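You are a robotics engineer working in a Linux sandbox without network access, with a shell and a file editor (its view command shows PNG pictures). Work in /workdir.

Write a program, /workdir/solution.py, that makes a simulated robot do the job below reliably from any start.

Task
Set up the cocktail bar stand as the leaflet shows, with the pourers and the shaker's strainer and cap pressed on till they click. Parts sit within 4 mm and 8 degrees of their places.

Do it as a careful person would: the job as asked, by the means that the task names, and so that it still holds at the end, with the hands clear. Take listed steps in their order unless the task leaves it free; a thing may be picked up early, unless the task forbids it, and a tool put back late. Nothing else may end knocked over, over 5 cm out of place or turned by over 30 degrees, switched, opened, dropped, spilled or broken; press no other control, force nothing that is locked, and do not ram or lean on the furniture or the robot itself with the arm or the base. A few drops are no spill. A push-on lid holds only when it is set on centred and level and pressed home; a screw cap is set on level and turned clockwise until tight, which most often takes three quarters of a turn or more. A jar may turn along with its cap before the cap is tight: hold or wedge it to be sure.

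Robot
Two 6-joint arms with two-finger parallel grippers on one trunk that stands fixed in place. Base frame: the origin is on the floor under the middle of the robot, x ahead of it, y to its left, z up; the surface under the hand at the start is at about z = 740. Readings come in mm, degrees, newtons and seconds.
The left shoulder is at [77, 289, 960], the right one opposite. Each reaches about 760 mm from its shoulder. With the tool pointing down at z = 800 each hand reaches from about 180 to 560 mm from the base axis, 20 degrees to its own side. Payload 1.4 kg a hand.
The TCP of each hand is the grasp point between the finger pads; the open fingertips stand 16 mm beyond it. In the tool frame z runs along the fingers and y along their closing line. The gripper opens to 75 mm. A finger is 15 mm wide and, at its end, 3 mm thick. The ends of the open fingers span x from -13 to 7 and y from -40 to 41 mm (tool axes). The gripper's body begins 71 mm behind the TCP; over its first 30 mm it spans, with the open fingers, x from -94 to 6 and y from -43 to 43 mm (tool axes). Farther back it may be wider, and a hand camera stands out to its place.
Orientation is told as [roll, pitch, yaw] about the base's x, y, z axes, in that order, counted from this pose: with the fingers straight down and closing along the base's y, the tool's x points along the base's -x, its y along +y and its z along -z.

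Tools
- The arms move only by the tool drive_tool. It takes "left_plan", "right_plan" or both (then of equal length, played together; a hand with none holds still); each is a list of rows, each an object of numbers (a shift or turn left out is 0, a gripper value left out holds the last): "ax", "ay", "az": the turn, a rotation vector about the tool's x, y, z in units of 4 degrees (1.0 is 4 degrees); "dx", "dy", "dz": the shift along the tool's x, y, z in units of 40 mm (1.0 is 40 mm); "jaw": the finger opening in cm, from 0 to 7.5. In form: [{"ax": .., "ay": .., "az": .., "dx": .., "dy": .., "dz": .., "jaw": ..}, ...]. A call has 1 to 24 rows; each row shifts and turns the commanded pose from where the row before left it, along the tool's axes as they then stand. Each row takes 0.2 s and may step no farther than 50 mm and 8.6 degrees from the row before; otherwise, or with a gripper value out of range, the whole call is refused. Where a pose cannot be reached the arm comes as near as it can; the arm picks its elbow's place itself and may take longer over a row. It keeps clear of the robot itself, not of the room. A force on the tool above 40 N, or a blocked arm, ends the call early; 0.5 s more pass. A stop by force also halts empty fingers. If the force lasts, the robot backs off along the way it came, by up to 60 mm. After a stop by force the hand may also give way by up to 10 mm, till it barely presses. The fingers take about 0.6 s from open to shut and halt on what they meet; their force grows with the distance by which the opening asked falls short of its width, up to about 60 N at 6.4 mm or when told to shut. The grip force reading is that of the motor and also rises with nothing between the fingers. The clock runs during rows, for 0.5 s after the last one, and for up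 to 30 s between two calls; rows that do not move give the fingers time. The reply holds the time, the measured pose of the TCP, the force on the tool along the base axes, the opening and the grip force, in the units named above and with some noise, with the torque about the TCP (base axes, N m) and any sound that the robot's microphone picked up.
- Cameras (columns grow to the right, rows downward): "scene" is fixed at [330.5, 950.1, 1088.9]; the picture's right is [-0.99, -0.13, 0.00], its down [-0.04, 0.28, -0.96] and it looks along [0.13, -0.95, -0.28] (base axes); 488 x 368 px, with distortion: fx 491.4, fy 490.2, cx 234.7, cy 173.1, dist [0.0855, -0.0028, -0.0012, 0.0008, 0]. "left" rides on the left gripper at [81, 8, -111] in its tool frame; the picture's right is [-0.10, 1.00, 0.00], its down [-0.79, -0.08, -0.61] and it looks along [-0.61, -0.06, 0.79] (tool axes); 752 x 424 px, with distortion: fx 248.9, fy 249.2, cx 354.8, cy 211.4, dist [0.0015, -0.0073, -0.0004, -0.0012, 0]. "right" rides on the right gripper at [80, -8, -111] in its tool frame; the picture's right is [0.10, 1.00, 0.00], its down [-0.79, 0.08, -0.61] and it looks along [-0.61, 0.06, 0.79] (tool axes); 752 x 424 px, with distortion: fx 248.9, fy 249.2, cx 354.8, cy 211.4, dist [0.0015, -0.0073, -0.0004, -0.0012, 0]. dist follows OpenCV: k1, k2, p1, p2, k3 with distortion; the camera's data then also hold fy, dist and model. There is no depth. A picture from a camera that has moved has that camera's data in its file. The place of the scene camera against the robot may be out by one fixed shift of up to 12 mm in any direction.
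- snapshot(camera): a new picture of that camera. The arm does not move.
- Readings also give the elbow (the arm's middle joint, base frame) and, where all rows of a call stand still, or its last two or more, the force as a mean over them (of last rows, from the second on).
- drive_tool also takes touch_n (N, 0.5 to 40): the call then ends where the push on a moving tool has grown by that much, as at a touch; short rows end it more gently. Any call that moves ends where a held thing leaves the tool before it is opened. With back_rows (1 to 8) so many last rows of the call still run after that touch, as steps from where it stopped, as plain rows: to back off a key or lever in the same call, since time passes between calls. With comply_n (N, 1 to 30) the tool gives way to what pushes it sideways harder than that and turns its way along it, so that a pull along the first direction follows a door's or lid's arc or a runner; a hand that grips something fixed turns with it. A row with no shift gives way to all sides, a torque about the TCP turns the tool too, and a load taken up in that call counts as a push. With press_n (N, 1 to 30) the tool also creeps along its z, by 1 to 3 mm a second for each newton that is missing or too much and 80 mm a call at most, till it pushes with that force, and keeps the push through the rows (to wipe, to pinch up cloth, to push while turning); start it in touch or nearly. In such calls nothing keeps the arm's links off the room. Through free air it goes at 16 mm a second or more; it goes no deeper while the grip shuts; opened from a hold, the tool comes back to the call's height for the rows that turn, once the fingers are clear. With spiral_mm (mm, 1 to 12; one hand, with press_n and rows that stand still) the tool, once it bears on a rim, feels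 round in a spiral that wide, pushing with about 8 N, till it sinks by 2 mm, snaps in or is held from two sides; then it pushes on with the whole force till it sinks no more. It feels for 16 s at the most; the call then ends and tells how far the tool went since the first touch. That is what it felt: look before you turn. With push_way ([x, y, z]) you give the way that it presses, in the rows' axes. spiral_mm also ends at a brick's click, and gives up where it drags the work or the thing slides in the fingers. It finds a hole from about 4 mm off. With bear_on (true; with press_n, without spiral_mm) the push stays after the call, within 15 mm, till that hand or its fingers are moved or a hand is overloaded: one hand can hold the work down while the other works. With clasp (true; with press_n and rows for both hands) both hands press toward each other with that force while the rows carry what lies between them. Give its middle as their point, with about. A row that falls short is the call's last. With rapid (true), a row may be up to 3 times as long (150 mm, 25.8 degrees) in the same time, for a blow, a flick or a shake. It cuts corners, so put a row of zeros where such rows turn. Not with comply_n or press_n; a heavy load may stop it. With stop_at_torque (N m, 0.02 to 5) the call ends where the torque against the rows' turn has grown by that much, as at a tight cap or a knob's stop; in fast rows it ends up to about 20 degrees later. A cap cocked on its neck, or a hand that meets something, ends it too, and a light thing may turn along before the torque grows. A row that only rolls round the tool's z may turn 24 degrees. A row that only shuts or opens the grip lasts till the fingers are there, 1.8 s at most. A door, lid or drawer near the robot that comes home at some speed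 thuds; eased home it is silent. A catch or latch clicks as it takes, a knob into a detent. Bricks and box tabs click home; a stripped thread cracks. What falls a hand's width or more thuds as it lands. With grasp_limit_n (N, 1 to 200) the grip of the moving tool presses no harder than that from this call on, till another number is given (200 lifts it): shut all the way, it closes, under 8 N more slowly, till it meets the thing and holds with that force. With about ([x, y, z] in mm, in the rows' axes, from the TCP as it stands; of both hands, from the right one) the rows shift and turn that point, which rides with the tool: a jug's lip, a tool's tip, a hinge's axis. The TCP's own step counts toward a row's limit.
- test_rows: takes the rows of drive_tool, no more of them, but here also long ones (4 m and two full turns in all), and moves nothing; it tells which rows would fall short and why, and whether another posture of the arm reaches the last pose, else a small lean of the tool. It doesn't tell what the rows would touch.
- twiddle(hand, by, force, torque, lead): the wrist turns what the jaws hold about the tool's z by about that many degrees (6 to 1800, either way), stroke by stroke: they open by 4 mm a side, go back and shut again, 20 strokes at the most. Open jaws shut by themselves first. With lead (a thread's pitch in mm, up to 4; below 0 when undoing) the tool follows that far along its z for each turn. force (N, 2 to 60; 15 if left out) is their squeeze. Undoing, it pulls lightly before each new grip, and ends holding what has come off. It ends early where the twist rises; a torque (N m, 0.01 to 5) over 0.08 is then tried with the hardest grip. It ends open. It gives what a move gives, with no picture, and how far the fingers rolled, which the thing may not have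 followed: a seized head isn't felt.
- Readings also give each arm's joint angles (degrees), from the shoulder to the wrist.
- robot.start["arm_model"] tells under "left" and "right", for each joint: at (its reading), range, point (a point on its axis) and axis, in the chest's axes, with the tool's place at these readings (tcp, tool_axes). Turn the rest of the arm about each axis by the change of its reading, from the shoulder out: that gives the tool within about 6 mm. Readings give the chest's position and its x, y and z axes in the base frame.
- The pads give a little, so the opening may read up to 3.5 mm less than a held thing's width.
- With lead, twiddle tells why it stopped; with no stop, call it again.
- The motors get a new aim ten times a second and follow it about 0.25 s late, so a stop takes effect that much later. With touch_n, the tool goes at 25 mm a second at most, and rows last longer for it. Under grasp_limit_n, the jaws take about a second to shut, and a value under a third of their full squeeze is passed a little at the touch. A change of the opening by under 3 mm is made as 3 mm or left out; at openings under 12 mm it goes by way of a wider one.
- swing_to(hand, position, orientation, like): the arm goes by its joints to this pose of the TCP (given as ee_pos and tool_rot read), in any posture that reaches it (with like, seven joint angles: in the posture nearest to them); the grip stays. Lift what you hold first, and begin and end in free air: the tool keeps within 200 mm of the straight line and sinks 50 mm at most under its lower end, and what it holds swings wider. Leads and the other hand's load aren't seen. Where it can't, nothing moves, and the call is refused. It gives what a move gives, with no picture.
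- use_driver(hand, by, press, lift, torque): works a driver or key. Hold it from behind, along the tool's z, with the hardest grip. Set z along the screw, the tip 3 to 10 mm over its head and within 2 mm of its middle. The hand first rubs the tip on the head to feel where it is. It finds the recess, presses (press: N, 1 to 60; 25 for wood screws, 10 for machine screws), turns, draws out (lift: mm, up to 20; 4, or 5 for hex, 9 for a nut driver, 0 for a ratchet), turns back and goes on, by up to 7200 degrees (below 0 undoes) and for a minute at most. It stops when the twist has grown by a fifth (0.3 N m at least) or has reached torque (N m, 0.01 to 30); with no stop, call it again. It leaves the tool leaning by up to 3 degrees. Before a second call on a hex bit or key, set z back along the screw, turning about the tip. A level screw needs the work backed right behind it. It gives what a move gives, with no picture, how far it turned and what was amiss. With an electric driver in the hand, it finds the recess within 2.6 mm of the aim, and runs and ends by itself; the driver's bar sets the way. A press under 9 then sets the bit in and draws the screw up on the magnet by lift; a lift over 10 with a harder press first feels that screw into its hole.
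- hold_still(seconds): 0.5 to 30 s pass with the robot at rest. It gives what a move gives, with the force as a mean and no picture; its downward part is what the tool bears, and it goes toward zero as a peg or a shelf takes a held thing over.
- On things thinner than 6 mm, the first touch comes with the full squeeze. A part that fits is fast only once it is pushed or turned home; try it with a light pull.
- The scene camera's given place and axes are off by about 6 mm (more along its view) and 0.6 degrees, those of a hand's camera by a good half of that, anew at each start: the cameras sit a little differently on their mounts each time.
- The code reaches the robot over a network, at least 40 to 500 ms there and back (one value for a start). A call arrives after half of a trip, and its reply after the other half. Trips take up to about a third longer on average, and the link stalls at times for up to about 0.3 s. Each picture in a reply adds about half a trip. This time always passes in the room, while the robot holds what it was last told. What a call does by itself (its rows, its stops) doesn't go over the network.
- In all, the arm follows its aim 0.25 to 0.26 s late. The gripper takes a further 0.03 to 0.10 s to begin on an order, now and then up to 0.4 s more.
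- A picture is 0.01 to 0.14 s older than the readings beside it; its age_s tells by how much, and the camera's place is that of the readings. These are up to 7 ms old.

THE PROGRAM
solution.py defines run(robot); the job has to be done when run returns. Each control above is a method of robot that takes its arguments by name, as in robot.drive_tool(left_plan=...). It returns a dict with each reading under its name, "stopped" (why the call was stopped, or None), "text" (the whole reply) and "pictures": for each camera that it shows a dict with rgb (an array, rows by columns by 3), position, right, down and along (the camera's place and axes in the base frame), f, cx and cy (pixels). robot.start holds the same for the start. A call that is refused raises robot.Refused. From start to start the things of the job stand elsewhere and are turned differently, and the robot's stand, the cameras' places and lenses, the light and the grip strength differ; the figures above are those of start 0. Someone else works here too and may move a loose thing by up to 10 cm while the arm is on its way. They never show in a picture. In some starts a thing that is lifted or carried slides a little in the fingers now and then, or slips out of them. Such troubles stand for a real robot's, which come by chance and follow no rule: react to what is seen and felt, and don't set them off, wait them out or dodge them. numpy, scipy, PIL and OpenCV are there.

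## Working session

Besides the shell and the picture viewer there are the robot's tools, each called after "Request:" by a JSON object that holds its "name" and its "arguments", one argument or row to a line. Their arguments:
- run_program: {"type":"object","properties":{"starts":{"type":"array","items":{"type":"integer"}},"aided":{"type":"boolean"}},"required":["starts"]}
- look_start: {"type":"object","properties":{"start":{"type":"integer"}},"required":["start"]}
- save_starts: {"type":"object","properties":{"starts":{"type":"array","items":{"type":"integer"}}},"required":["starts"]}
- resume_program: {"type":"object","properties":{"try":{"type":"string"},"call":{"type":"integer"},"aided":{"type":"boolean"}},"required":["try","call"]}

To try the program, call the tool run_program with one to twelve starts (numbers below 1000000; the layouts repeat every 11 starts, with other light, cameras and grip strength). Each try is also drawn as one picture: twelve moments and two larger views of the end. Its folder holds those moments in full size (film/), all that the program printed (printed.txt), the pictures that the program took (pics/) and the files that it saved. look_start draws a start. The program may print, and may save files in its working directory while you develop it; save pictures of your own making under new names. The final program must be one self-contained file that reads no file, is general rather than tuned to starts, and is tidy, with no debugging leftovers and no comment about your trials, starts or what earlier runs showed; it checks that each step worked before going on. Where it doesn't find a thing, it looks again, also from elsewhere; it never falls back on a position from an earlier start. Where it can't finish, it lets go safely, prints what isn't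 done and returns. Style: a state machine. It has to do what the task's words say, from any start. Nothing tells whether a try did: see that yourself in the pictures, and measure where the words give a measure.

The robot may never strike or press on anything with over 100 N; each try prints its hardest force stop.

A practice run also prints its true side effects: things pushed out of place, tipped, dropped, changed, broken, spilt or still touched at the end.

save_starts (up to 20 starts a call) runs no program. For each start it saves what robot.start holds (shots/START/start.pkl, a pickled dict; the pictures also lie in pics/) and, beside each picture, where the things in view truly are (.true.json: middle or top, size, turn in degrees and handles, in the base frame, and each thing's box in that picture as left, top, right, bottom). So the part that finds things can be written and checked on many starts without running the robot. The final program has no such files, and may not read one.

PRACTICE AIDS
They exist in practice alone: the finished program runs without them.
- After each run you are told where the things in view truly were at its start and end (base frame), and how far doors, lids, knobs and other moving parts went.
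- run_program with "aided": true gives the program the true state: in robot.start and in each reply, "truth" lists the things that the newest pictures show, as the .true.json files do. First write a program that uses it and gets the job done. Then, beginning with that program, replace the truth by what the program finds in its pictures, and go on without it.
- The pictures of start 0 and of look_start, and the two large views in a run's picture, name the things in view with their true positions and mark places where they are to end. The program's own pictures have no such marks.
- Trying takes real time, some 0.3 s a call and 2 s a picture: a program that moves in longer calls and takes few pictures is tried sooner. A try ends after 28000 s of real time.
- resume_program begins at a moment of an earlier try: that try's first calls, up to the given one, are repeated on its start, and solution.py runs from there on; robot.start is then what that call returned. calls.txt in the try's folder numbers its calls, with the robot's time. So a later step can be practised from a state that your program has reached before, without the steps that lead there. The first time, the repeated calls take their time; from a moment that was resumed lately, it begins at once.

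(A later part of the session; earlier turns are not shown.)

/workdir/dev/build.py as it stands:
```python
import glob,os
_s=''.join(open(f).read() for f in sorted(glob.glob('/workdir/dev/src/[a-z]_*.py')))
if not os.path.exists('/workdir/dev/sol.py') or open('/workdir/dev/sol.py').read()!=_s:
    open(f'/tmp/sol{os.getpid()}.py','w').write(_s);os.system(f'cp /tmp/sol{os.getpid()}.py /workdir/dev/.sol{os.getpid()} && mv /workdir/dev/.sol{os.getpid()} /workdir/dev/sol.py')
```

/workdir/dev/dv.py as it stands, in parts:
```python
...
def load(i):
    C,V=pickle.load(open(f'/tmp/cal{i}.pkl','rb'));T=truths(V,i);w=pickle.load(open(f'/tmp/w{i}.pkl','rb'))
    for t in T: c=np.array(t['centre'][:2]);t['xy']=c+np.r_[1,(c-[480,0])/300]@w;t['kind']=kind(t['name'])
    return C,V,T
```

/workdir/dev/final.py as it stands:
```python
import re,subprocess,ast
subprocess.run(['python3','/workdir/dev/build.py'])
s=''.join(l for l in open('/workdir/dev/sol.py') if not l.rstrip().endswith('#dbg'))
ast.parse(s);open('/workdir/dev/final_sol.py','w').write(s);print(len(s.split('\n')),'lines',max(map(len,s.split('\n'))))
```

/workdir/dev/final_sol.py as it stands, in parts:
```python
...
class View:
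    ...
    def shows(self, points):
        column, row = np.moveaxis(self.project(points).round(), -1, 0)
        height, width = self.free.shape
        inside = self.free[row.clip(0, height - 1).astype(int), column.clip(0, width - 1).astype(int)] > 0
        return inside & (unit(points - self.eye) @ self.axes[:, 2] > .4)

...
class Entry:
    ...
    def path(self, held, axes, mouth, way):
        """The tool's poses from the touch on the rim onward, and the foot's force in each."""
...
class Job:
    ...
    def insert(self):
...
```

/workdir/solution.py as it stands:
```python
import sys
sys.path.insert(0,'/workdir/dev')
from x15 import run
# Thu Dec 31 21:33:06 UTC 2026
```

Request:
{"name": "run_program", "arguments": {
  "starts": [220],
  "aided": true
}}

```text
start 220: the program ran to its end; ended at 895 s after 412 calls; force stops 0; side effects: none; picture: runs/053_start220/film.png
truly, at the start (base frame, mm): orange bitters bottle middle [461.0, 346.0, 787.0], turned -37.0 degrees; green bitters bottle middle [265.0, 479.0, 787.0], turned -162.0 degrees; red bitters bottle middle [371.0, 356.0, 787.0], turned 24.0 degrees; olive pick middle [472.0, -324.0, 789.0], turned -73.0 degrees; olive pick middle [485.0, -366.0, 789.0], turned -73.0 degrees; olive pick middle [481.0, -163.0, 789.0], turned -73.0 degrees; olive pick middle [491.0, -207.0, 789.0], turned -73.0 degrees; steel stirrer middle [512.0, -265.0, 819.0], turned -73.0 degrees; wooden muddler middle [530.0, -330.0, 815.0], turned -73.0 degrees; olive jar middle [594.0, 233.0, 774.0], turned 100.0 degrees; steel jigger middle [465.0, 442.0, 765.0], turned 160.0 degrees; shaker tin middle [331.0, -191.0, 790.0], turned -64.0 degrees; brass pourer middle [598.0, -91.0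, 750.0], turned 14.0 degrees; brass pourer middle [606.0, -220.0, 750.0], turned 13.0 degrees; brass pourer middle [326.0, -425.0, 750.0], turned 27.0 degrees; shaker strainer middle [209.0, -222.0, 762.0], turned -150.0 degrees
truly, at the end (base frame, mm): orange bitters bottle middle [461.0, 346.0, 787.0], turned -37.0 degrees; green bitters bottle middle [265.0, 479.0, 787.0], turned -162.0 degrees; red bitters bottle middle [371.0, 356.0, 787.0], turned 24.0 degrees; olive pick middle [472.0, -324.0, 789.0], turned -73.0 degrees; olive pick middle [485.0, -366.0, 789.0], turned -73.0 degrees; olive pick middle [481.0, -163.0, 789.0], turned -73.0 degrees; olive pick middle [491.0, -207.0, 789.0], turned -73.0 degrees; steel stirrer middle [512.0, -265.0, 819.0], turned -73.0 degrees; wooden muddler middle [530.0, -330.0, 815.0], turned -73.0 degrees; olive jar middle [594.0, 233.0, 774.0], turned 100.0 degrees; steel jigger middle [465.0, 442.0, 765.0], turned 160.0 degrees; shaker tin middle [484.0, -70.0, 808.0], turned -74.0 degrees; brass pourer middle [598.0, -91.0, 750.0], turned 14.0 degrees; brass pourer middle [606.0, -220.0, 750.0], turned 13.0 degrees; brass pourer middle [326.0, -425.0, 750.0], turned 27.0 degrees; shaker strainer middle [484.0, -70.0, 871.0], turned 89.0 degrees
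irrer': 9, 'muddler': 9, 'pick 1': 9, 'pick 2': 9, 'pick 3': 9, 'pick 4': 9} calls 412 clock 894.4
.............................................................................................................................................................................................................................................................................................................................................................................................................................................................................................................................................................................................................................................................................................................................................................................................................................................................................................................................................................................................................................................................................................................................................................................................................................................................................................................................................................................................................................................................................................................................................................................................................................................................................................................................................................................................................................................................................................................................................................................................................................................................................................................................................................................................................................................................................................................................................................................................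...................................................................................................
```

```bash
cd /workdir; sed -n '/PUT AT/,$p' runs/053_start220/printed.txt | grep -v "^    [ihsrf]" | cut -c1-200 | head -130
```

```text
PUT AT [ 170.4 -223.8  740. ]
[165 377s] choose
[165 377s] make_sure
  make sure 0.5 [-6.6 -2.6  0.4] T[8, -1, -1] z[740.0, 785.0] tilt0 yaw-151.0
[172 392s] choose
[172 392s] plan
strainer cost 41.5 right axis [ 0.5 -0.  -0.9] at [ 163.8 -226.4  762.9]
[172 392s] approach
    lag [-0.1 -0.3  2. ]
    lag [0.9 0.2 2.3]
    lag [-0.1 -0.   1.8]
[180 412s] grasp
    lag [-0.5  0.2  0.7]
    lag [-0.2 -0.4  1. ]
  at grip [-4.6 -1.  -2.9] [-0.4  1.9 -0.3]
  closed 58.5 59.8
[188 428s] lift
  risen [ 8.4  1.2 16.3] [ 0.4 -2.   0.6]
   held [-1.2 -0.1 -1.7] [0.1 0.2 0. ] T[6, -1, 3] z[756.0, 803.0] tilt2 yaw-150.0
[191 434s] carry
  put cost 12.1 [ 242.8 -130.3  740. ] [0. 0. 1.]
    lag [ 0.3 -0.2 -1. ]
    lag [1.1 0.2 0.6]
    lag [-0.1 -0.8 -1. ]
    lag [ 0.1 -0.9 -2.6]
    lag [ 0.2 -0.7 -1.1]
[198 448s] set_down
   held [-0.6 -0.1 -0.1] [ 0.3 -0.7  0.1] T[5, -2, 2] z[752.0, 801.0] tilt3 yaw170.0
  set down [-6.2  1.2 -1.4] [ 0. -0.  1.]
[204 460s] release
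[207 465s] inspect
[208 465s] choose
[208 465s] plan
strainer cost 3.1 right axis [-0.3 -0.  -0.9] at [ 237.9 -129.9  762.5]
[208 465s] approach
[211 474s] grasp
  at grip [ 0.1  0.7 -1.5] [-0.3  0.3  0.1]
  closed 28.5 28.0
[215 482s] lift
  risen [ 1.7  2.1 18.6] [ 0.3 -0.4  0.2]
   held [-1.9  0.1  1.8] [-0.1 -0.2  0. ] T[5, -3, 3] z[759.0, 805.0] tilt0 yaw170.0
[217 484s] carry
  put cost 1.5 [481.  -70.3 848.6] [0. 0. 1.]
[220 495s] insert
   held [ 0.1 -0.1 -0.1] [ 0.   0.3 -0. ] T[4, 1, 1] z[880.0, 925.0] tilt0 yaw91.0
  touch way 1 [ 2.5 -0.  -3.4]
   held [-0.5  0.1  0.6] [-0.1 -0.1  0. ] T[2, -1, 2] z[850.0, 896.0] tilt1 yaw91.0
[234 521s] lower
   held [ 0.1 -0.1 -0.1] [ 0.1 -0.  -0. ] T[1, 0, 2] z[850.0, 896.0] tilt1 yaw90.0
[236 524s] release
[239 530s] inspect
[240 530s] choose
[240 530s] plan_press
  regrip cost 2.9 right axis [-0.4 -0.  -0.9]
[240 530s] approach
[243 534s] grasp
  at grip [-0.9 -0.9 -0.9] [-0.8  0.4 -0.4]
  closed 28.5 28
[252 547s] press
  press 8 [-1.1  0.5  0. ] 6
  press 12 [-1.   0.  -0.2] 7
  press 16 [-1.5  1.4 -0.4] 9
   ! call 256 drive_tool {'heard': 'snap'}
  press 20 [-1.7  1.7 -1.3] 7
[256 555s] release
[259 560s] inspect
[260 560s] choose
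[260 560s] plan
SETUP 6.107154619047821
    lag [ 2.  -0.8  2.2]
    lag [ 2.1 -0.6  2. ]
    lag [ 1.8 -0.8  2.6]
    lag [ 2. -1.  1.]
    lag [ 2.6 -1.3  1.5]
  at grip [-2.9  0.3 -1.1] [1.  1.1 0.3]
  closed 33.9 34.0
    lag [-0.   0.9 -0.6]
    lag [ 0.6  0.7 -1.1]
    lag [-0.8 -1.1 -1.6]
    lag [-1.  -0.3 -0.9]
    lag [-2.1  0.3 -1.5]
PUT AT [ 165.8 -225.4  740. ]
[295 636s] choose
[295 636s] make_sure
  make sure 1.05 [-4.3 -3.9 -0.3] 
[304 654s] choose
[304 654s] plan
cap cost 53.4 right axis [ 0.5 -0.  -0.9] at [ 161.5 -229.3  751.7]
[304 654s] approach
    lag [ 0.5  1.1 -0.4]
    lag [-0.4  0.5 -0.6]
    lag [-0.6  0.1 -0. ]
    lag [-0.6  0.2  0.3]
[312 676s] grasp
  at grip [-4.3  0.4 -1.6] [-0.4  2.  -0.3]
  closed 33.6 34.0
[320 694s] lift
  risen [ 3.6  0.7 15.8] [ 0.5 -1.   0.8]
   held [-0.6 -0.1 -4.1] [0.3 0.6 0.2] 
[323 700s] carry
  put cost 19.3 [ 262.8 -130.3  740. ] [0. 0. 1.]
   ! call 325 drive_tool {'stopped': 'stopped in row 12 (right hand): the held thing left the tool; the commanded pose is now the measured one', 'stopped in row 12 (right hand)': 'the held thing left 
TROUBLE cap: stopped in row 12 (right hand): the held thing left the tool; the commanded pose is now the measured one
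[326 707s] recover
[326 707s] after_slip
[329 713s] choose
[329 713s] search
  candidate cap [ 219.3 -234.9  752. ] [0. 0. 1.] 1.42 
  confirmed 0.83 [ 217.  -234.2  753.6] [-0.  0.  1.] 
[352 773s] choose
[352 773s] plan
cap cost 10.9 right axis [ 0.2 -0.  -1. ] at [ 217.  -234.2  753.6]
[352 773s] approach
[354 779s] grasp
  at grip [ 4.2  3.9 -0.8] [ 0.2  0.4 -0. ]
  closed 33.3 34.0
[358 787s] lift
  risen [ 2.2  1.  18. ] [ 0.1 -0.3  0. ]
   held [-0.5  0.   2.1] [0. 1. 0.] 
[360 789s] carry
  put cost 8.5 [481.  -70.3 882.1] [0. 0. 1.]
[362 801s] insert
   held [-0.3 -0.   0.6] [-0.  -0.2 -0. ] 
  touch way 1 [ 3.4  2.8 -6.7]
   held [-0.4  0.1  0.2] [-0.3 -0.5 -0. ] 
[377 826s] lower
   held [ 0.1  0.1 -0.1] [-0.2  0.1 -0. ] 
[379 828s] release
[382 834s] inspect
[383 834s] choose
```

```bash
cd /workdir; tail -28 runs/053_start220/printed.txt | cut -c1-160 | grep -v "^\.\.\."; rm -rf runs/05[0-3]*/views runs/05[0-3]*/cps; cd dev; python3 final.py; python3 lint.py; grep -n "#" final_sol.py | grep -v "# ----" | cut -c1-170; cp final_sol.py ../solution.py; cp final_sol.py final_v1.py; python3 -c "
import sys;sys.path.insert(0,'/workdir');import solution;print(solution.run)"; head -c 600 ../solution.py
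```

```text
  regrip cost 4.1 right axis [-0.5 -0.  -0.8]
[383 834s] approach
    sight [-2.3 -1.6 -0.9] [0. 0. 0.] 0.24 
[386 841s] grasp
  at grip [0.7 1.1 0. ] [ 0.3 -0.1  0.7]
  closed 0.0 0
[392 852s] press
  press 8 [-1.6 -1.1 -0.4] 6
  press 12 [-3.  -0.3 -0.6] 4
  press 16 [-2.1 -0.9 -0.4] 9
   ! call 396 drive_tool {'heard': 'snap'}
  press 20 [-2.6 -0.9 -1.7] 7
[396 860s] release
[399 865s] inspect
    sight [-2.6 -2.1 -1. ] [-0. -0.  0.] 0.27 
[400 865s] choose
[400 865s] review
    follow stand False 0.44 0.44 [-0.7  1.   0. ] -0.1
  review tin 1.18 [1.4 0.7 0.5] T[3, 0, 0] z[758.0, 858.0] tilt0 yaw-74.0
  review strainer 1.3 [-0.2  0.5 -1.2] T[3, 0, 0] z[849.0, 894.0] tilt0 yaw89.0
  review cap 1.53 [-1.2 -1.5 -0.9] 
[411 885s] choose
[411 885s] finish
[412 894s] report
Not done: orange, green, red, orange pourer, green pourer, red pourer, jigger, jar, stirrer, muddler, pick 1, pick 2, pick 3, pick 4
cpu 54 mem 339
setbacks {'orange': 9, 'green': 9, 'red': 9, 'orange pourer': 9, 'green pourer': 9, 'red pourer': 9, 'cap': 1, 'jigger': 9, 'jar': 9, 'stirrer': 9, 'muddler': 9
2620 lines 140
183:# A finger in tool axes: its back edge (x, z), and its thickness at the front face (z, y).
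371:# Colours as the two contrasts with the table's colour (see View.contrast), and their spreads.
605:    # Per arm: six joint offsets, the hand's twist and the base's tilt; then the hand's and the base's shift.
981:        # Any straight edge mimics the rod, so the ball has to show too.
1035:        # Each joint trails its aim by a bias, plus its friction in the way it last moved. Both are learnt.
1260:            # Few joints should move, since each one that does may slip too far.
1274:# The robot's own body, with the margin that the robot keeps from it.
1309:        # Away from its ends a path also clears a part that may have been moved since it was seen.
1458:        # The spot should be in the camera's sight; a socket is best seen from the front.
1518:        # to_go[spot, k]: the cost from a part at that spot with its front at spin k; in_hand[way, k] likewise.
1554:# Tool poses of the left arm (x, y, z, yaw, lean), high above all parts; the right arm's are their mirror images.
1828:    # A level view cannot tell how far off the part is.
1991:# For a part that stays in its seat, to press it home or to turn it.
2250:        # Fingertips that stop short of a lying part rest on its floor, so it lies higher than was thought.
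<function run at 0x7ff2247b0ea0>
import contextlib
import copy
import itertools

import cv2
import numpy as np
from scipy.spatial import ConvexHull
from scipy.spatial.transform import Rotation

cv2.setNumThreads(1)
RNG = np.random.default_rng(0)
UP = np.array([0., 0., 1.])

# ---------------------------------------------------------------- the arms' geometry (mm, radians)

SIGN = {'left': 1, 'right': -1}
UPPER_ARM, FOREARM, FOREARM_BEND, WRIST = 264., 252.26, np.radians(13.76), 74.
WRIST_TO_TCP = np.array([44., 0., 166.3])
JOINT_LOW = np.radians([-148, -88, 2, -88, -88, -118])
JOINT_HIGH = np.radians([148, 118, 175, 88, 88, 1
```

```bash
cd /workdir/dev; python3 - <<'E'
s=open('src/a_kin.py').read()
doc='''"""Sets up the cocktail bar stand as its leaflet shows.

The hands' cameras find the stand and the parts, and calibrate the soft arms against the stand. Then a state machine (Job)
takes each part to its seat, presses the push fits till they click, turns the labels to the front, and looks the result over.
"""
'''
if not s.startswith('"""'): open('src/a_kin.py','w').write(doc+s)
E
python3 final.py; python3 lint.py; cp final_sol.py ../solution.py; cp final_sol.py final_v1.py; cp -r src src_bak11
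```

```text
2625 lines 140
```

Request:
{"name": "run_program", "arguments": {
  "starts": [300,301,302,303,304,305]
}}

```text
start 300: the program ran to its end; ended at 1786 s after 1115 calls; force stops 0; side effects: none; picture: runs/054_start300/film.png
truly, at the start (base frame, mm): orange bitters bottle middle [393.0, 351.0, 787.0], turned 3.0 degrees; green bitters bottle middle [200.0, 181.0, 787.0], turned -129.0 degrees; red bitters bottle middle [560.0, 339.0, 787.0], turned -73.0 degrees; olive pick middle [445.0, -367.0, 789.0], turned -100.0 degrees; olive pick middle [437.0, -410.0, 789.0], turned -100.0 degrees; olive pick middle [524.0, -226.0, 789.0], turned -100.0 degrees; olive pick middle [514.0, -271.0, 789.0], turned -100.0 degrees; steel stirrer middle [507.0, -332.0, 819.0], turned -100.0 degrees; wooden muddler middle [493.0, -398.0, 815.0], turned -100.0 degrees; olive jar middle [287.0, -44.0, 774.0], turned -32.0 degrees; steel jigger middle [392.0, 291.0, 765.0], turned -176.0 degrees; shaker tin middle [244.0, -221.0, 790.0], turned -120.0 degrees; brass pourer middle [619.0, -443.0, 750.0], turned -124.0 degrees; brass pourer middle [557.0, -98.0, 750.0], turned -24.0 degrees; brass pourer middle [327.0, -151.0, 750.0], turned 180.0 degrees; shaker strainer middle [649.0, -310.0, 762.0], turned 164.0 degrees
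truly, at the end (base frame, mm): orange bitters bottle middle [485.0, 122.0, 803.0], turned -91.0 degrees; green bitters bottle middle [486.0, 58.0, 803.0], turned -92.0 degrees; red bitters bottle middle [486.0, -6.0, 803.0], turned -89.0 degrees; olive pick middle [408.0, 103.0, 791.0], turned -29.0 degrees; olive pick middle [412.0, 36.0, 791.0], turned -99.0 degrees; olive pick middle [411.0, 70.0, 791.0], turned -60.0 degrees; steel stirrer middle [412.0, -75.0, 819.0], turned -91.0 degrees; wooden muddler middle [488.0, -60.0, 819.0], turned -90.0 degrees; olive jar middle [411.0, -24.0, 792.0], turned -81.0 degrees; steel jigger middle [408.0, -127.0, 785.0], turned 163.0 degrees; shaker tin middle [484.0, -120.0, 808.0], turned -99.0 degrees; brass pourer middle [486.0, 58.0, 861.0], turned -171.0 degrees; brass pourer middle [486.0, -6.0, 861.0], turned 164.0 degrees; brass pourer middle [485.0, 122.0, 861.0], turned -147.0 degrees; shaker strainer middle [484.0, -120.0, 871.0], turned 153.0 degrees; shaker cap middle [484.0, -120.0, 893.0], turned 151.0 degrees
The stand is set up.

start 301: the program ran to its end; ended at 2529 s after 1366 calls; force stops 0; side effects: none; picture: runs/054_start301/film.png
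truly, at the start (base frame, mm): orange bitters bottle middle [427.0, 520.0, 787.0], turned -104.0 degrees; green bitters bottle middle [507.0, 527.0, 787.0], turned 113.0 degrees; red bitters bottle middle [405.0, 371.0, 787.0], turned 85.0 degrees; olive pick middle [462.0, -247.0, 789.0], turned -93.0 degrees; olive pick middle [460.0, -291.0, 789.0], turned -93.0 degrees; olive pick middle [523.0, -98.0, 789.0], turned -93.0 degrees; olive pick middle [519.0, -143.0, 789.0], turned -93.0 degrees; steel stirrer middle [519.0, -205.0, 819.0], turned -93.0 degrees; wooden muddler middle [514.0, -272.0, 815.0], turned -93.0 degrees; olive jar middle [325.0, 481.0, 774.0], turned -80.0 degrees; steel jigger middle [536.0, 354.0, 765.0], turned 171.0 degrees; shaker tin middle [204.0, -236.0, 790.0], turned 161.0 degrees; brass pourer middle [606.0, 120.0, 750.0], turned 52.0 degrees; brass pourer middle [308.0, 95.0, 750.0], turned -106.0 degrees; brass pourer middle [385.0, -39.0, 750.0], turned 66.0 degrees; shaker strainer middle [600.0, -115.0, 762.0], turned -104.0 degrees
truly, at the end (base frame, mm): orange bitters bottle middle [486.0, 272.0, 803.0], turned -86.0 degrees; green bitters bottle middle [486.0, 208.0, 803.0], turned -90.0 degrees; red bitters bottle middle [486.0, 144.0, 803.0], turned -92.0 degrees; olive pick middle [411.0, 186.0, 791.0], turned -51.0 degrees; olive pick middle [411.0, 219.0, 791.0], turned -48.0 degrees; olive pick middle [411.0, 287.0, 791.0], turned -55.0 degrees; olive pick middle [411.0, 252.0, 791.0], turned -56.0 degrees; steel stirrer middle [413.0, 75.0, 819.0], turned -72.0 degrees; wooden muddler middle [489.0, 90.0, 819.0], turned -76.0 degrees; olive jar middle [411.0, 126.0, 792.0], turned -120.0 degrees; steel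 jigger middle [407.0, 24.0, 785.0], turned 152.0 degrees; shaker tin middle [484.0, 31.0, 808.0], turned 82.0 degrees; brass pourer middle [486.0, 144.0, 861.0], turned -63.0 degrees; brass pourer middle [486.0, 272.0, 861.0], turned -165.0 degrees; brass pourer middle [486.0, 208.0, 861.0], turned -151.0 degrees; shaker strainer middle [484.0, 31.0, 871.0], turned -86.0 degrees
green: stopped in row 5 (left hand): the held thing left the tool; the commanded pose is now the measured one
red: stopped in row 6 (left hand): the held thing left the tool; the commanded pose is now the measured one
red pourer: stopped in row 5 (left hand): the held thing left the tool; the commanded pose is now the measured one
The stand is set up.

start 302: the program ran to its end; ended at 3173 s after 1700 calls; force stops 0; side effects: bar pourer0 on the floor; picture: runs/054_start302/film.png
truly, at the start (base frame, mm): orange bitters bottle middle [570.0, 417.0, 787.0], turned 128.0 degrees; green bitters bottle middle [617.0, 310.0, 787.0], turned -66.0 degrees; red bitters bottle middle [245.0, 432.0, 787.0], turned -77.0 degrees; olive pick middle [540.0, -225.0, 789.0], turned -88.0 degrees; olive pick middle [541.0, -269.0, 789.0], turned -88.0 degrees; olive pick middle [590.0, -71.0, 789.0], turned -88.0 degrees; olive pick middle [589.0, -117.0, 789.0], turned -88.0 degrees; steel stirrer middle [594.0, -179.0, 819.0], turned -88.0 degrees; wooden muddler middle [594.0, -246.0, 815.0], turned -88.0 degrees; olive jar middle [352.0, 392.0, 774.0], turned -126.0 degrees; steel jigger middle [341.0, 123.0, 765.0], turned 110.0 degrees; shaker tin middle [336.0, 29.0, 790.0], turned -84.0 degrees; brass pourer middle [452.0, -334.0, 750.0], turned -156.0 degrees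; brass pourer middle [496.0, -228.0, 750.0], turned 179.0 degrees; brass pourer middle [501.0, -54.0, 750.0], turned 48.0 degrees; shaker strainer middle [378.0, -61.0, 762.0], turned -4.0 degrees
truly, at the end (base frame, mm): orange bitters bottle middle [536.0, 272.0, 803.0], turned -91.0 degrees; green bitters bottle middle [535.0, 208.0, 803.0], turned -86.0 degrees; red bitters bottle middle [536.0, 144.0, 803.0], turned -87.0 degrees; olive pick middle [462.0, 186.0, 791.0], turned -60.0 degrees; olive pick middle [458.0, 219.0, 791.0], turned -33.0 degrees; olive pick middle [460.0, 288.0, 791.0], turned -58.0 degrees; olive pick middle [461.0, 253.0, 791.0], turned -46.0 degrees; steel stirrer middle [458.0, 71.0, 820.0], turned -59.0 degrees; wooden muddler middle [539.0, 90.0, 819.0], turned -66.0 degrees; olive jar middle [462.0, 127.0, 792.0], turned -147.0 degrees; steel jigger middle [458.0, 25.0, 785.0], turned 150.0 degrees; shaker tin middle [534.0, 30.0, 808.0], turned 101.0 degrees; brass pourer middle [536.0, 272.0, 861.0], turned 169.0 degrees; brass pourer middle [535.0, 208.0, 861.0], turned -126.0 degrees; shaker strainer middle [534.0, 30.0, 871.0], turned 26.0 degrees; shaker cap middle [534.0, 30.0, 893.0], turned 8.0 degrees
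green: stopped in row 15 (left hand): the held thing left the tool; the commanded pose is now the measured one
orange pourer: stopped in row 9 (right hand): the held thing left the tool; the commanded pose is now the measured one
red pourer: the part was not found
red pourer: the part was not found
red pourer: the part was not found
tin: stopped in row 6 (left hand): the held thing left the tool; the commanded pose is now the measured one
tin: stopped in row 7 (right hand): the held thing left the tool; the commanded pose is now the measured one
Not done: red pourer

start 303: the program ran to its end; ended at 2500 s after 1570 calls; force stops 0; side effects: none; picture: runs/054_start303/film.png
truly, at the start (base frame, mm): orange bitters bottle middle [416.0, 266.0, 787.0], turned 174.0 degrees; green bitters bottle middle [720.0, 388.0, 787.0], turned -112.0 degrees; red bitters bottle middle [473.0, 367.0, 787.0], turned 150.0 degrees; olive pick middle [528.0, -338.0, 789.0], turned -81.0 degrees; olive pick middle [535.0, -381.0, 789.0], turned -81.0 degrees; olive pick middle [558.0, -179.0, 789.0], turned -81.0 degrees; olive pick middle [562.0, -225.0, 789.0], turned -81.0 degrees; steel stirrer middle [576.0, -285.0, 819.0], turned -81.0 degrees; wooden muddler middle [584.0, -352.0, 815.0], turned -81.0 degrees; olive jar middle [429.0, 548.0, 774.0], turned 95.0 degrees; steel jigger middle [580.0, 309.0, 765.0], turned 160.0 degrees; shaker tin middle [290.0, -429.0, 790.0], turned 140.0 degrees; brass pourer middle [631.0, -46.0, 750.0], turned -174.0 degrees; brass pourer middle [663.0, -291.0, 750.0], turned 13.0 degrees; brass pourer middle [344.0, -313.0, 750.0], turned 140.0 degrees; shaker strainer middle [417.0, -173.0, 762.0], turned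 -179.0 degrees
truly, at the end (base frame, mm): orange bitters bottle middle [535.0, 172.0, 803.0], turned -86.0 degrees; green bitters bottle middle [535.0, 108.0, 803.0], turned -89.0 degrees; red bitters bottle middle [536.0, 44.0, 803.0], turned -89.0 degrees; olive pick middle [461.0, 188.0, 791.0], turned -40.0 degrees; olive pick middle [461.0, 153.0, 791.0], turned -21.0 degrees; olive pick middle [461.0, 86.0, 791.0], turned -60.0 degrees; olive pick middle [461.0, 120.0, 791.0], turned -39.0 degrees; steel stirrer middle [460.0, -29.0, 819.0], turned -69.0 degrees; wooden muddler middle [537.0, -10.0, 819.0], turned -60.0 degrees; olive jar middle [461.0, 26.0, 792.0], turned 54.0 degrees; steel jigger middle [457.0, -76.0, 785.0], turned 138.0 degrees; shaker tin middle [534.0, -69.0, 808.0], turned -148.0 degrees; brass pourer middle [535.0, 108.0, 861.0], turned -146.0 degrees; brass pourer middle [536.0, 44.0, 861.0], turned -83.0 degrees; brass pourer middle [535.0, 172.0, 861.0], turned 111.0 degrees; shaker strainer middle [534.0, -69.0, 871.0], turned 172.0 degrees
orange: stopped in row 4 (left hand): the held thing left the tool; the commanded pose is now the measured one
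red pourer: the part is lost
The stand is set up.

start 304: the program ran to its end; ended at 2233 s after 1346 calls; force stops 0; side effects: none; picture: runs/054_start304/film.png
truly, at the start (base frame, mm): orange bitters bottle middle [357.0, -38.0, 787.0], turned 77.0 degrees; green bitters bottle middle [454.0, 409.0, 787.0], turned -166.0 degrees; red bitters bottle middle [493.0, 290.0, 787.0], turned 93.0 degrees; olive pick middle [579.0, -303.0, 789.0], turned -95.0 degrees; olive pick middle [575.0, -347.0, 789.0], turned -95.0 degrees; olive pick middle [646.0, -156.0, 789.0], turned -95.0 degrees; olive pick middle [639.0, -201.0, 789.0], turned -95.0 degrees; steel stirrer middle [638.0, -264.0, 819.0], turned -95.0 degrees; wooden muddler middle [630.0, -330.0, 815.0], turned -95.0 degrees; olive jar middle [300.0, 66.0, 774.0], turned -106.0 degrees; steel jigger middle [316.0, 365.0, 765.0], turned -80.0 degrees; shaker tin middle [638.0, 0.0, 790.0], turned -155.0 degrees; brass pourer middle [380.0, -357.0, 750.0], turned -73.0 degrees; brass pourer middle [657.0, -378.0, 750.0], turned 39.0 degrees; brass pourer middle [463.0, -415.0, 750.0], turned 110.0 degrees; shaker strainer middle [366.0, -191.0, 762.0], turned 172.0 degrees
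truly, at the end (base frame, mm): orange bitters bottle middle [535.0, 172.0, 803.0], turned -91.0 degrees; green bitters bottle middle [536.0, 109.0, 803.0], turned -94.0 degrees; red bitters bottle middle [536.0, 44.0, 803.0], turned -89.0 degrees; olive pick middle [460.0, 153.0, 791.0], turned -47.0 degrees; olive pick middle [462.0, 188.0, 791.0], turned -57.0 degrees; olive pick middle [462.0, 86.0, 791.0], turned -74.0 degrees; olive pick middle [461.0, 119.0, 791.0], turned -63.0 degrees; steel stirrer middle [457.0, -30.0, 819.0], turned -65.0 degrees; wooden muddler middle [538.0, -9.0, 819.0], turned -78.0 degrees; olive jar middle [462.0, 26.0, 792.0], turned -35.0 degrees; steel jigger middle [457.0, -76.0, 785.0], turned -139.0 degrees; shaker tin middle [534.0, -70.0, 808.0], turned 176.0 degrees; brass pourer middle [536.0, 109.0, 861.0], turned -15.0 degrees; brass pourer middle [536.0, 44.0, 861.0], turned 169.0 degrees; brass pourer middle [535.0, 172.0, 861.0], turned -166.0 degrees; shaker strainer middle [534.0, -70.0, 871.0], turned 162.0 degrees
orange pourer: the part is not where it was
orange pourer: the part is lost
The stand is set up.

start 305: the program ran to its end; ended at 2325 s after 1315 calls; force stops 0; side effects: none; picture: runs/054_start305/film.png
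truly, at the start (base frame, mm): orange bitters bottle middle [317.0, 124.0, 787.0], turned -2.0 degrees; green bitters bottle middle [340.0, 333.0, 787.0], turned 10.0 degrees; red bitters bottle middle [671.0, 410.0, 787.0], turned 82.0 degrees; olive pick middle [507.0, -285.0, 789.0], turned -98.0 degrees; olive pick middle [502.0, -329.0, 789.0], turned -98.0 degrees; olive pick middle [582.0, -142.0, 789.0], turned -98.0 degrees; olive pick middle [573.0, -187.0, 789.0], turned -98.0 degrees; steel stirrer middle [568.0, -249.0, 819.0], turned -98.0 degrees; wooden muddler middle [557.0, -315.0, 815.0], turned -98.0 degrees; olive jar middle [346.0, 524.0, 774.0], turned 11.0 degrees; steel jigger middle [487.0, 485.0, 765.0], turned -28.0 degrees; shaker tin middle [650.0, 128.0, 790.0], turned -110.0 degrees; brass pourer middle [389.0, -45.0, 750.0], turned 61.0 degrees; brass pourer middle [650.0, 41.0, 750.0], turned 48.0 degrees; shaker strainer middle [423.0, -369.0, 762.0], turned -125.0 degrees; shaker cap middle [262.0, -219.0, 752.0], turned 136.0 degrees
truly, at the end (base frame, mm): orange bitters bottle middle [536.0, 221.0, 803.0], turned -90.0 degrees; green bitters bottle middle [536.0, 158.0, 803.0], turned -89.0 degrees; red bitters bottle middle [535.0, 94.0, 803.0], turned -90.0 degrees; olive pick middle [462.0, 204.0, 791.0], turned -50.0 degrees; olive pick middle [458.0, 234.0, 791.0], turned -51.0 degrees; olive pick middle [461.0, 135.0, 791.0], turned -92.0 degrees; olive pick middle [462.0, 170.0, 791.0], turned -54.0 degrees; steel stirrer middle [463.0, 25.0, 819.0], turned -79.0 degrees; wooden muddler middle [538.0, 40.0, 819.0], turned -78.0 degrees; olive jar middle [461.0, 76.0, 792.0], turned -9.0 degrees; steel jigger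 middle [458.0, -26.0, 785.0], turned -49.0 degrees; shaker tin middle [534.0, -20.0, 808.0], turned -104.0 degrees; brass pourer middle [536.0, 221.0, 861.0], turned 120.0 degrees; brass pourer middle [535.0, 94.0, 861.0], turned -158.0 degrees; brass pourer middle [536.0, 158.0, 861.0], turned 135.0 degrees; shaker strainer middle [534.0, -20.0, 871.0], turned -94.0 degrees
The stand is set up.
```

```bash
cd /workdir; python3 - <<'E'
import pickle,glob,re,os,numpy as np
for f in sorted(glob.glob('runs/*/printed.txt')):
    d=os.path.dirname(f)
    if not os.path.exists(d+'/truthlog.pkl'): continue
    L=open(f).read().split('\n');T=None
    for i,l in enumerate(L):
        m=re.match(r'\s+! call (\d+) drive_tool .*stopped in row (\d+).*held thing left',l)
        if not m: continue
        n=int(m.group(1));T=T or pickle.load(open(d+'/truthlog.pkl','rb'))
        nm=next((re.match(r'TROUBLE ([a-z 0-9]+):',k).group(1) for k in L[i:i+4] if k.startswith('TROUBLE')),'?')
        key='pourer' if 'pourer' in nm else nm.split()[0]
        before=[t for c,_,ts in T if n-3<=c<n for t in ts if key in t[0]]
        still={tuple(t[1]) for c,_,ts in T if c<n for t in ts if key in t[0]}
        seq=[]
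        for c,cl,ts in T:
            if n<=c<n+30:
                for t in ts:
                    if key in t[0] and tuple(t[1]) not in still and (not seq or np.abs(np.array(seq[-1][1])-t[1]).max()>3): seq.append((cl,[int(x) for x in t[1]],t[2]))
        print(d[5:],nm,'row',m.group(2),'from',[int(x) for x in max(before,key=lambda t:t[1][2] if t[1][2]<855 else 0)[1]] if before else None,seq[:2],seq[-1:] if len(seq)>2 else '')
E
```

```text
038_start10 pick 4 row 8 from [507, 203, 791] [(2575.2, [429, 208, 747], 86), (2576.1, [440, 201, 745], 86)] 
038_start10 pick 4 row 24 from [508, 204, 791] [(2766.4, [431, 275, 745], 86)] 
038_start7 red pourer row 5 from [657, -378, 750] [(1016.0, [644, -397, 750], 90), (1017.3, [641, -417, 750], 90)] [(1081.5, [580, -407, 750], 90)]
051_start209 tin row 5 from [330, -193, 806] [(234.2, [288, -309, 766], 87), (235.2, [121, -352, 766], 88)] [(240.5, [128, -705, 26], 87)]
053_start220 cap row 12 from None [] 
```

```bash
cd /workdir; python3 -c "
import cv2
im=cv2.imread('runs/054_start302/film.png');print(im.shape);s=1400/im.shape[1];cv2.imwrite('v/a.jpg',cv2.resize(im,None,fx=s,fy=s,interpolation=cv2.INTER_AREA),[1,85])"; ls runs/054_start302; du -sh runs/054_start302; ls runs/054_start302/pics | head -5; ls runs/054_start302/pics | wc -l
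```

```text
(1000, 1280, 3)
calls.txt
film
film.png
pics
printed.txt
solution.py
176M	runs/054_start302
000_left.json
000_left.png
000_right.json
000_right.png
000_scene.json
806
```

View /workdir/v/a.jpg

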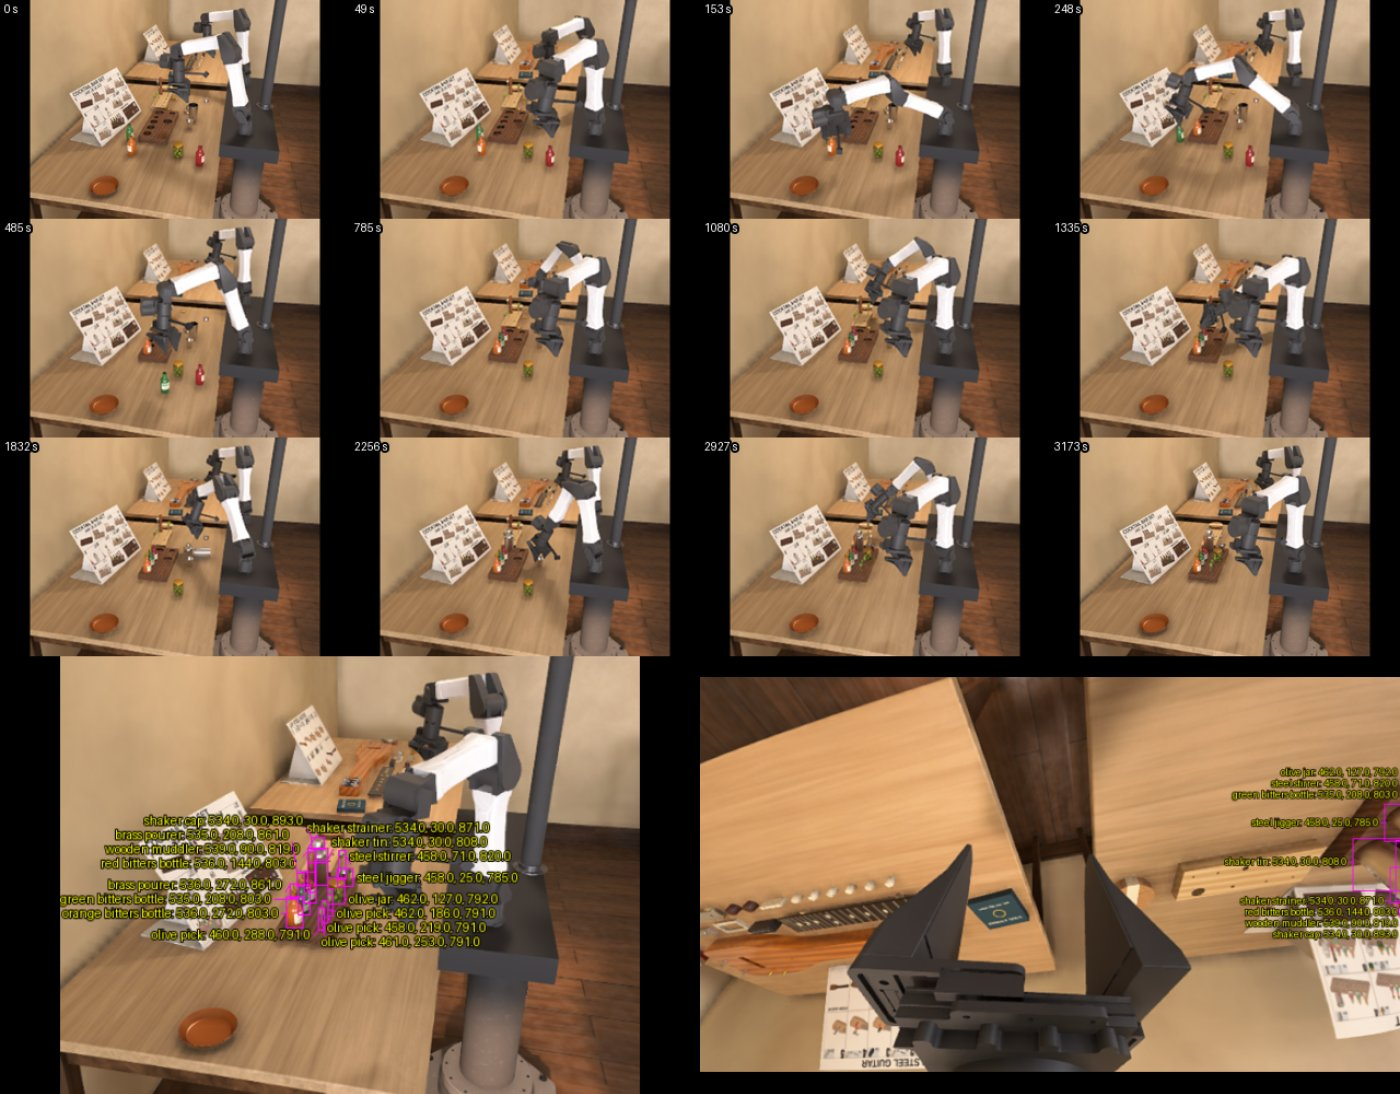

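```bash
cd /workdir; ls -l --time-style=full-iso runs/054_*/printed.txt runs/054_*/solution.py runs/054_start300/pics/000_left.png | awk '{print $7,$9}'; ls shots/*/start.pkl | wc -l; cat dev/src/d_calib.py | sed -n 1,60p
```

```text
00:00:00.000000000 runs/054_start300/pics/000_left.png
22:18:29.326268354 runs/054_start300/printed.txt
21:48:12.440902249 runs/054_start300/solution.py
22:27:46.047250101 runs/054_start301/printed.txt
21:48:12.161968105 runs/054_start301/solution.py
22:36:04.565650917 runs/054_start302/printed.txt
21:48:26.637735022 runs/054_start302/solution.py
22:28:10.066646989 runs/054_start303/printed.txt
21:48:12.529505603 runs/054_start303/solution.py
22:25:00.617626650 runs/054_start304/printed.txt
21:48:26.683373390 runs/054_start304/solution.py
22:25:22.535343865 runs/054_start305/printed.txt
21:48:12.313160706 runs/054_start305/solution.py
11


# ---------------------------------------------------------------- where the hands truly are

def camera_mount(start, side):
    """The camera's place and axes in the tool's frame, as the robot tells them."""
    picture = start['pictures'][side]
    tool = read_axes(start[f'{side}_tool_rot'])
    return tool.T @ (np.array(picture['position']) - start[f'{side}_ee_pos']), tool.T @ picture_axes(picture)


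def read_axes(roll_pitch_yaw):
    return Rotation.from_euler('xyz', roll_pitch_yaw, degrees=True).as_matrix() @ FINGERS_DOWN


def picture_axes(picture):
    return Rotation.from_matrix(np.array([picture['right'], picture['down'], picture['along']]).T).as_matrix()


class Calibration:
    """Each joint's offset and the stand's place, fitted to all sightings of the stand."""

    # Per arm: six joint offsets, the hand's twist and the base's tilt; then the hand's and the base's shift.
    PRIOR = np.r_[np.radians([0, -.2, .65, 0, 0, 0, 0, -.65, 0, 0, -.4, 0]), .8, 0, -.9, 0, 0, 0]
    SPREAD = np.r_[np.radians([1., .5, .6, 2., 2., 2.5, .2, .2, .2, .3, .3, .01]), .8, .8, 1., 8, 5, 3]
    FIRST = {'left': 3, 'right': 21}
    SAG = np.radians([0, .04, 0, .55, .3, 0])
    WIND_UP = np.array([.5, .1, .07, .1, .04, .09])
    PLAY = np.radians([.08, .06, .06, .1, .12, .12])

    def __init__(self, start, stand):
        self.stand = stand
        self.told_mount = {side: camera_mount(start, side) for side in SIGN}
        self.mount = dict(self.told_mount)
        self.prior = np.r_[500., 0., 0., self.PRIOR, self.PRIOR]
        self.spread = np.r_[30., 30., .03, self.SPREAD, self.SPREAD]
        self.state, self.covariance = self.prior.copy(), np.diag(self.spread ** 2)
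        self.sightings = {side: [] for side in SIGN}

    def flexed(self, side, read, lag=0.):
        """The read angles with what gravity and the motors' pull (command less reading) add to them."""
        return read + self.SAG * gravity_torque(side, read) - np.clip(self.WIND_UP * lag, -.004, .004)

    def errors(self, side, state=None):
        """Joint offsets, the hand's turn and shift, and the base's turn and shift."""
        values = (self.state if state is None else state)[self.FIRST[side]:]
        return values[:6], turn(values[6:9]), values[12:15], turn(values[9:12]), values[15:18]

    def tool(self, side, flexed, state=None):
        offsets, twist, hand_shift, tilt, base_shift = self.errors(side, state)
        tcp, axes, _ = forward(side, flexed + offsets)
        return (tcp + axes @ hand_shift - arm_base(side)) @ tilt.T + arm_base(side) + base_shift, tilt @ axes @ twist

    def joints_for(self, side, tcp, axes):
        """The readings at which the tool truly has this pose."""
        offsets, twist, hand_shift, tilt, base_shift = self.errors(side)
        axes = tilt.T @ axes @ twist.T
        tcp = (tcp - base_shift - arm_base(side)) @ tilt + arm_base(side) - axes @ hand_shift
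        flexed = inverse(side, tcp, axes) - offsets
        return 2 * flexed - self.flexed(side, flexed)
```

```bash
cd /workdir; ls; wc -l solution.py; cmp solution.py dev/final_sol.py && echo same; du -sh runs; ls runs | tail -5
```

```text
dev
pics
runs
shots
solution.py
start0
v
2624 solution.py
same
1.5G	runs
054_start301
054_start302
054_start303
054_start304
054_start305
```

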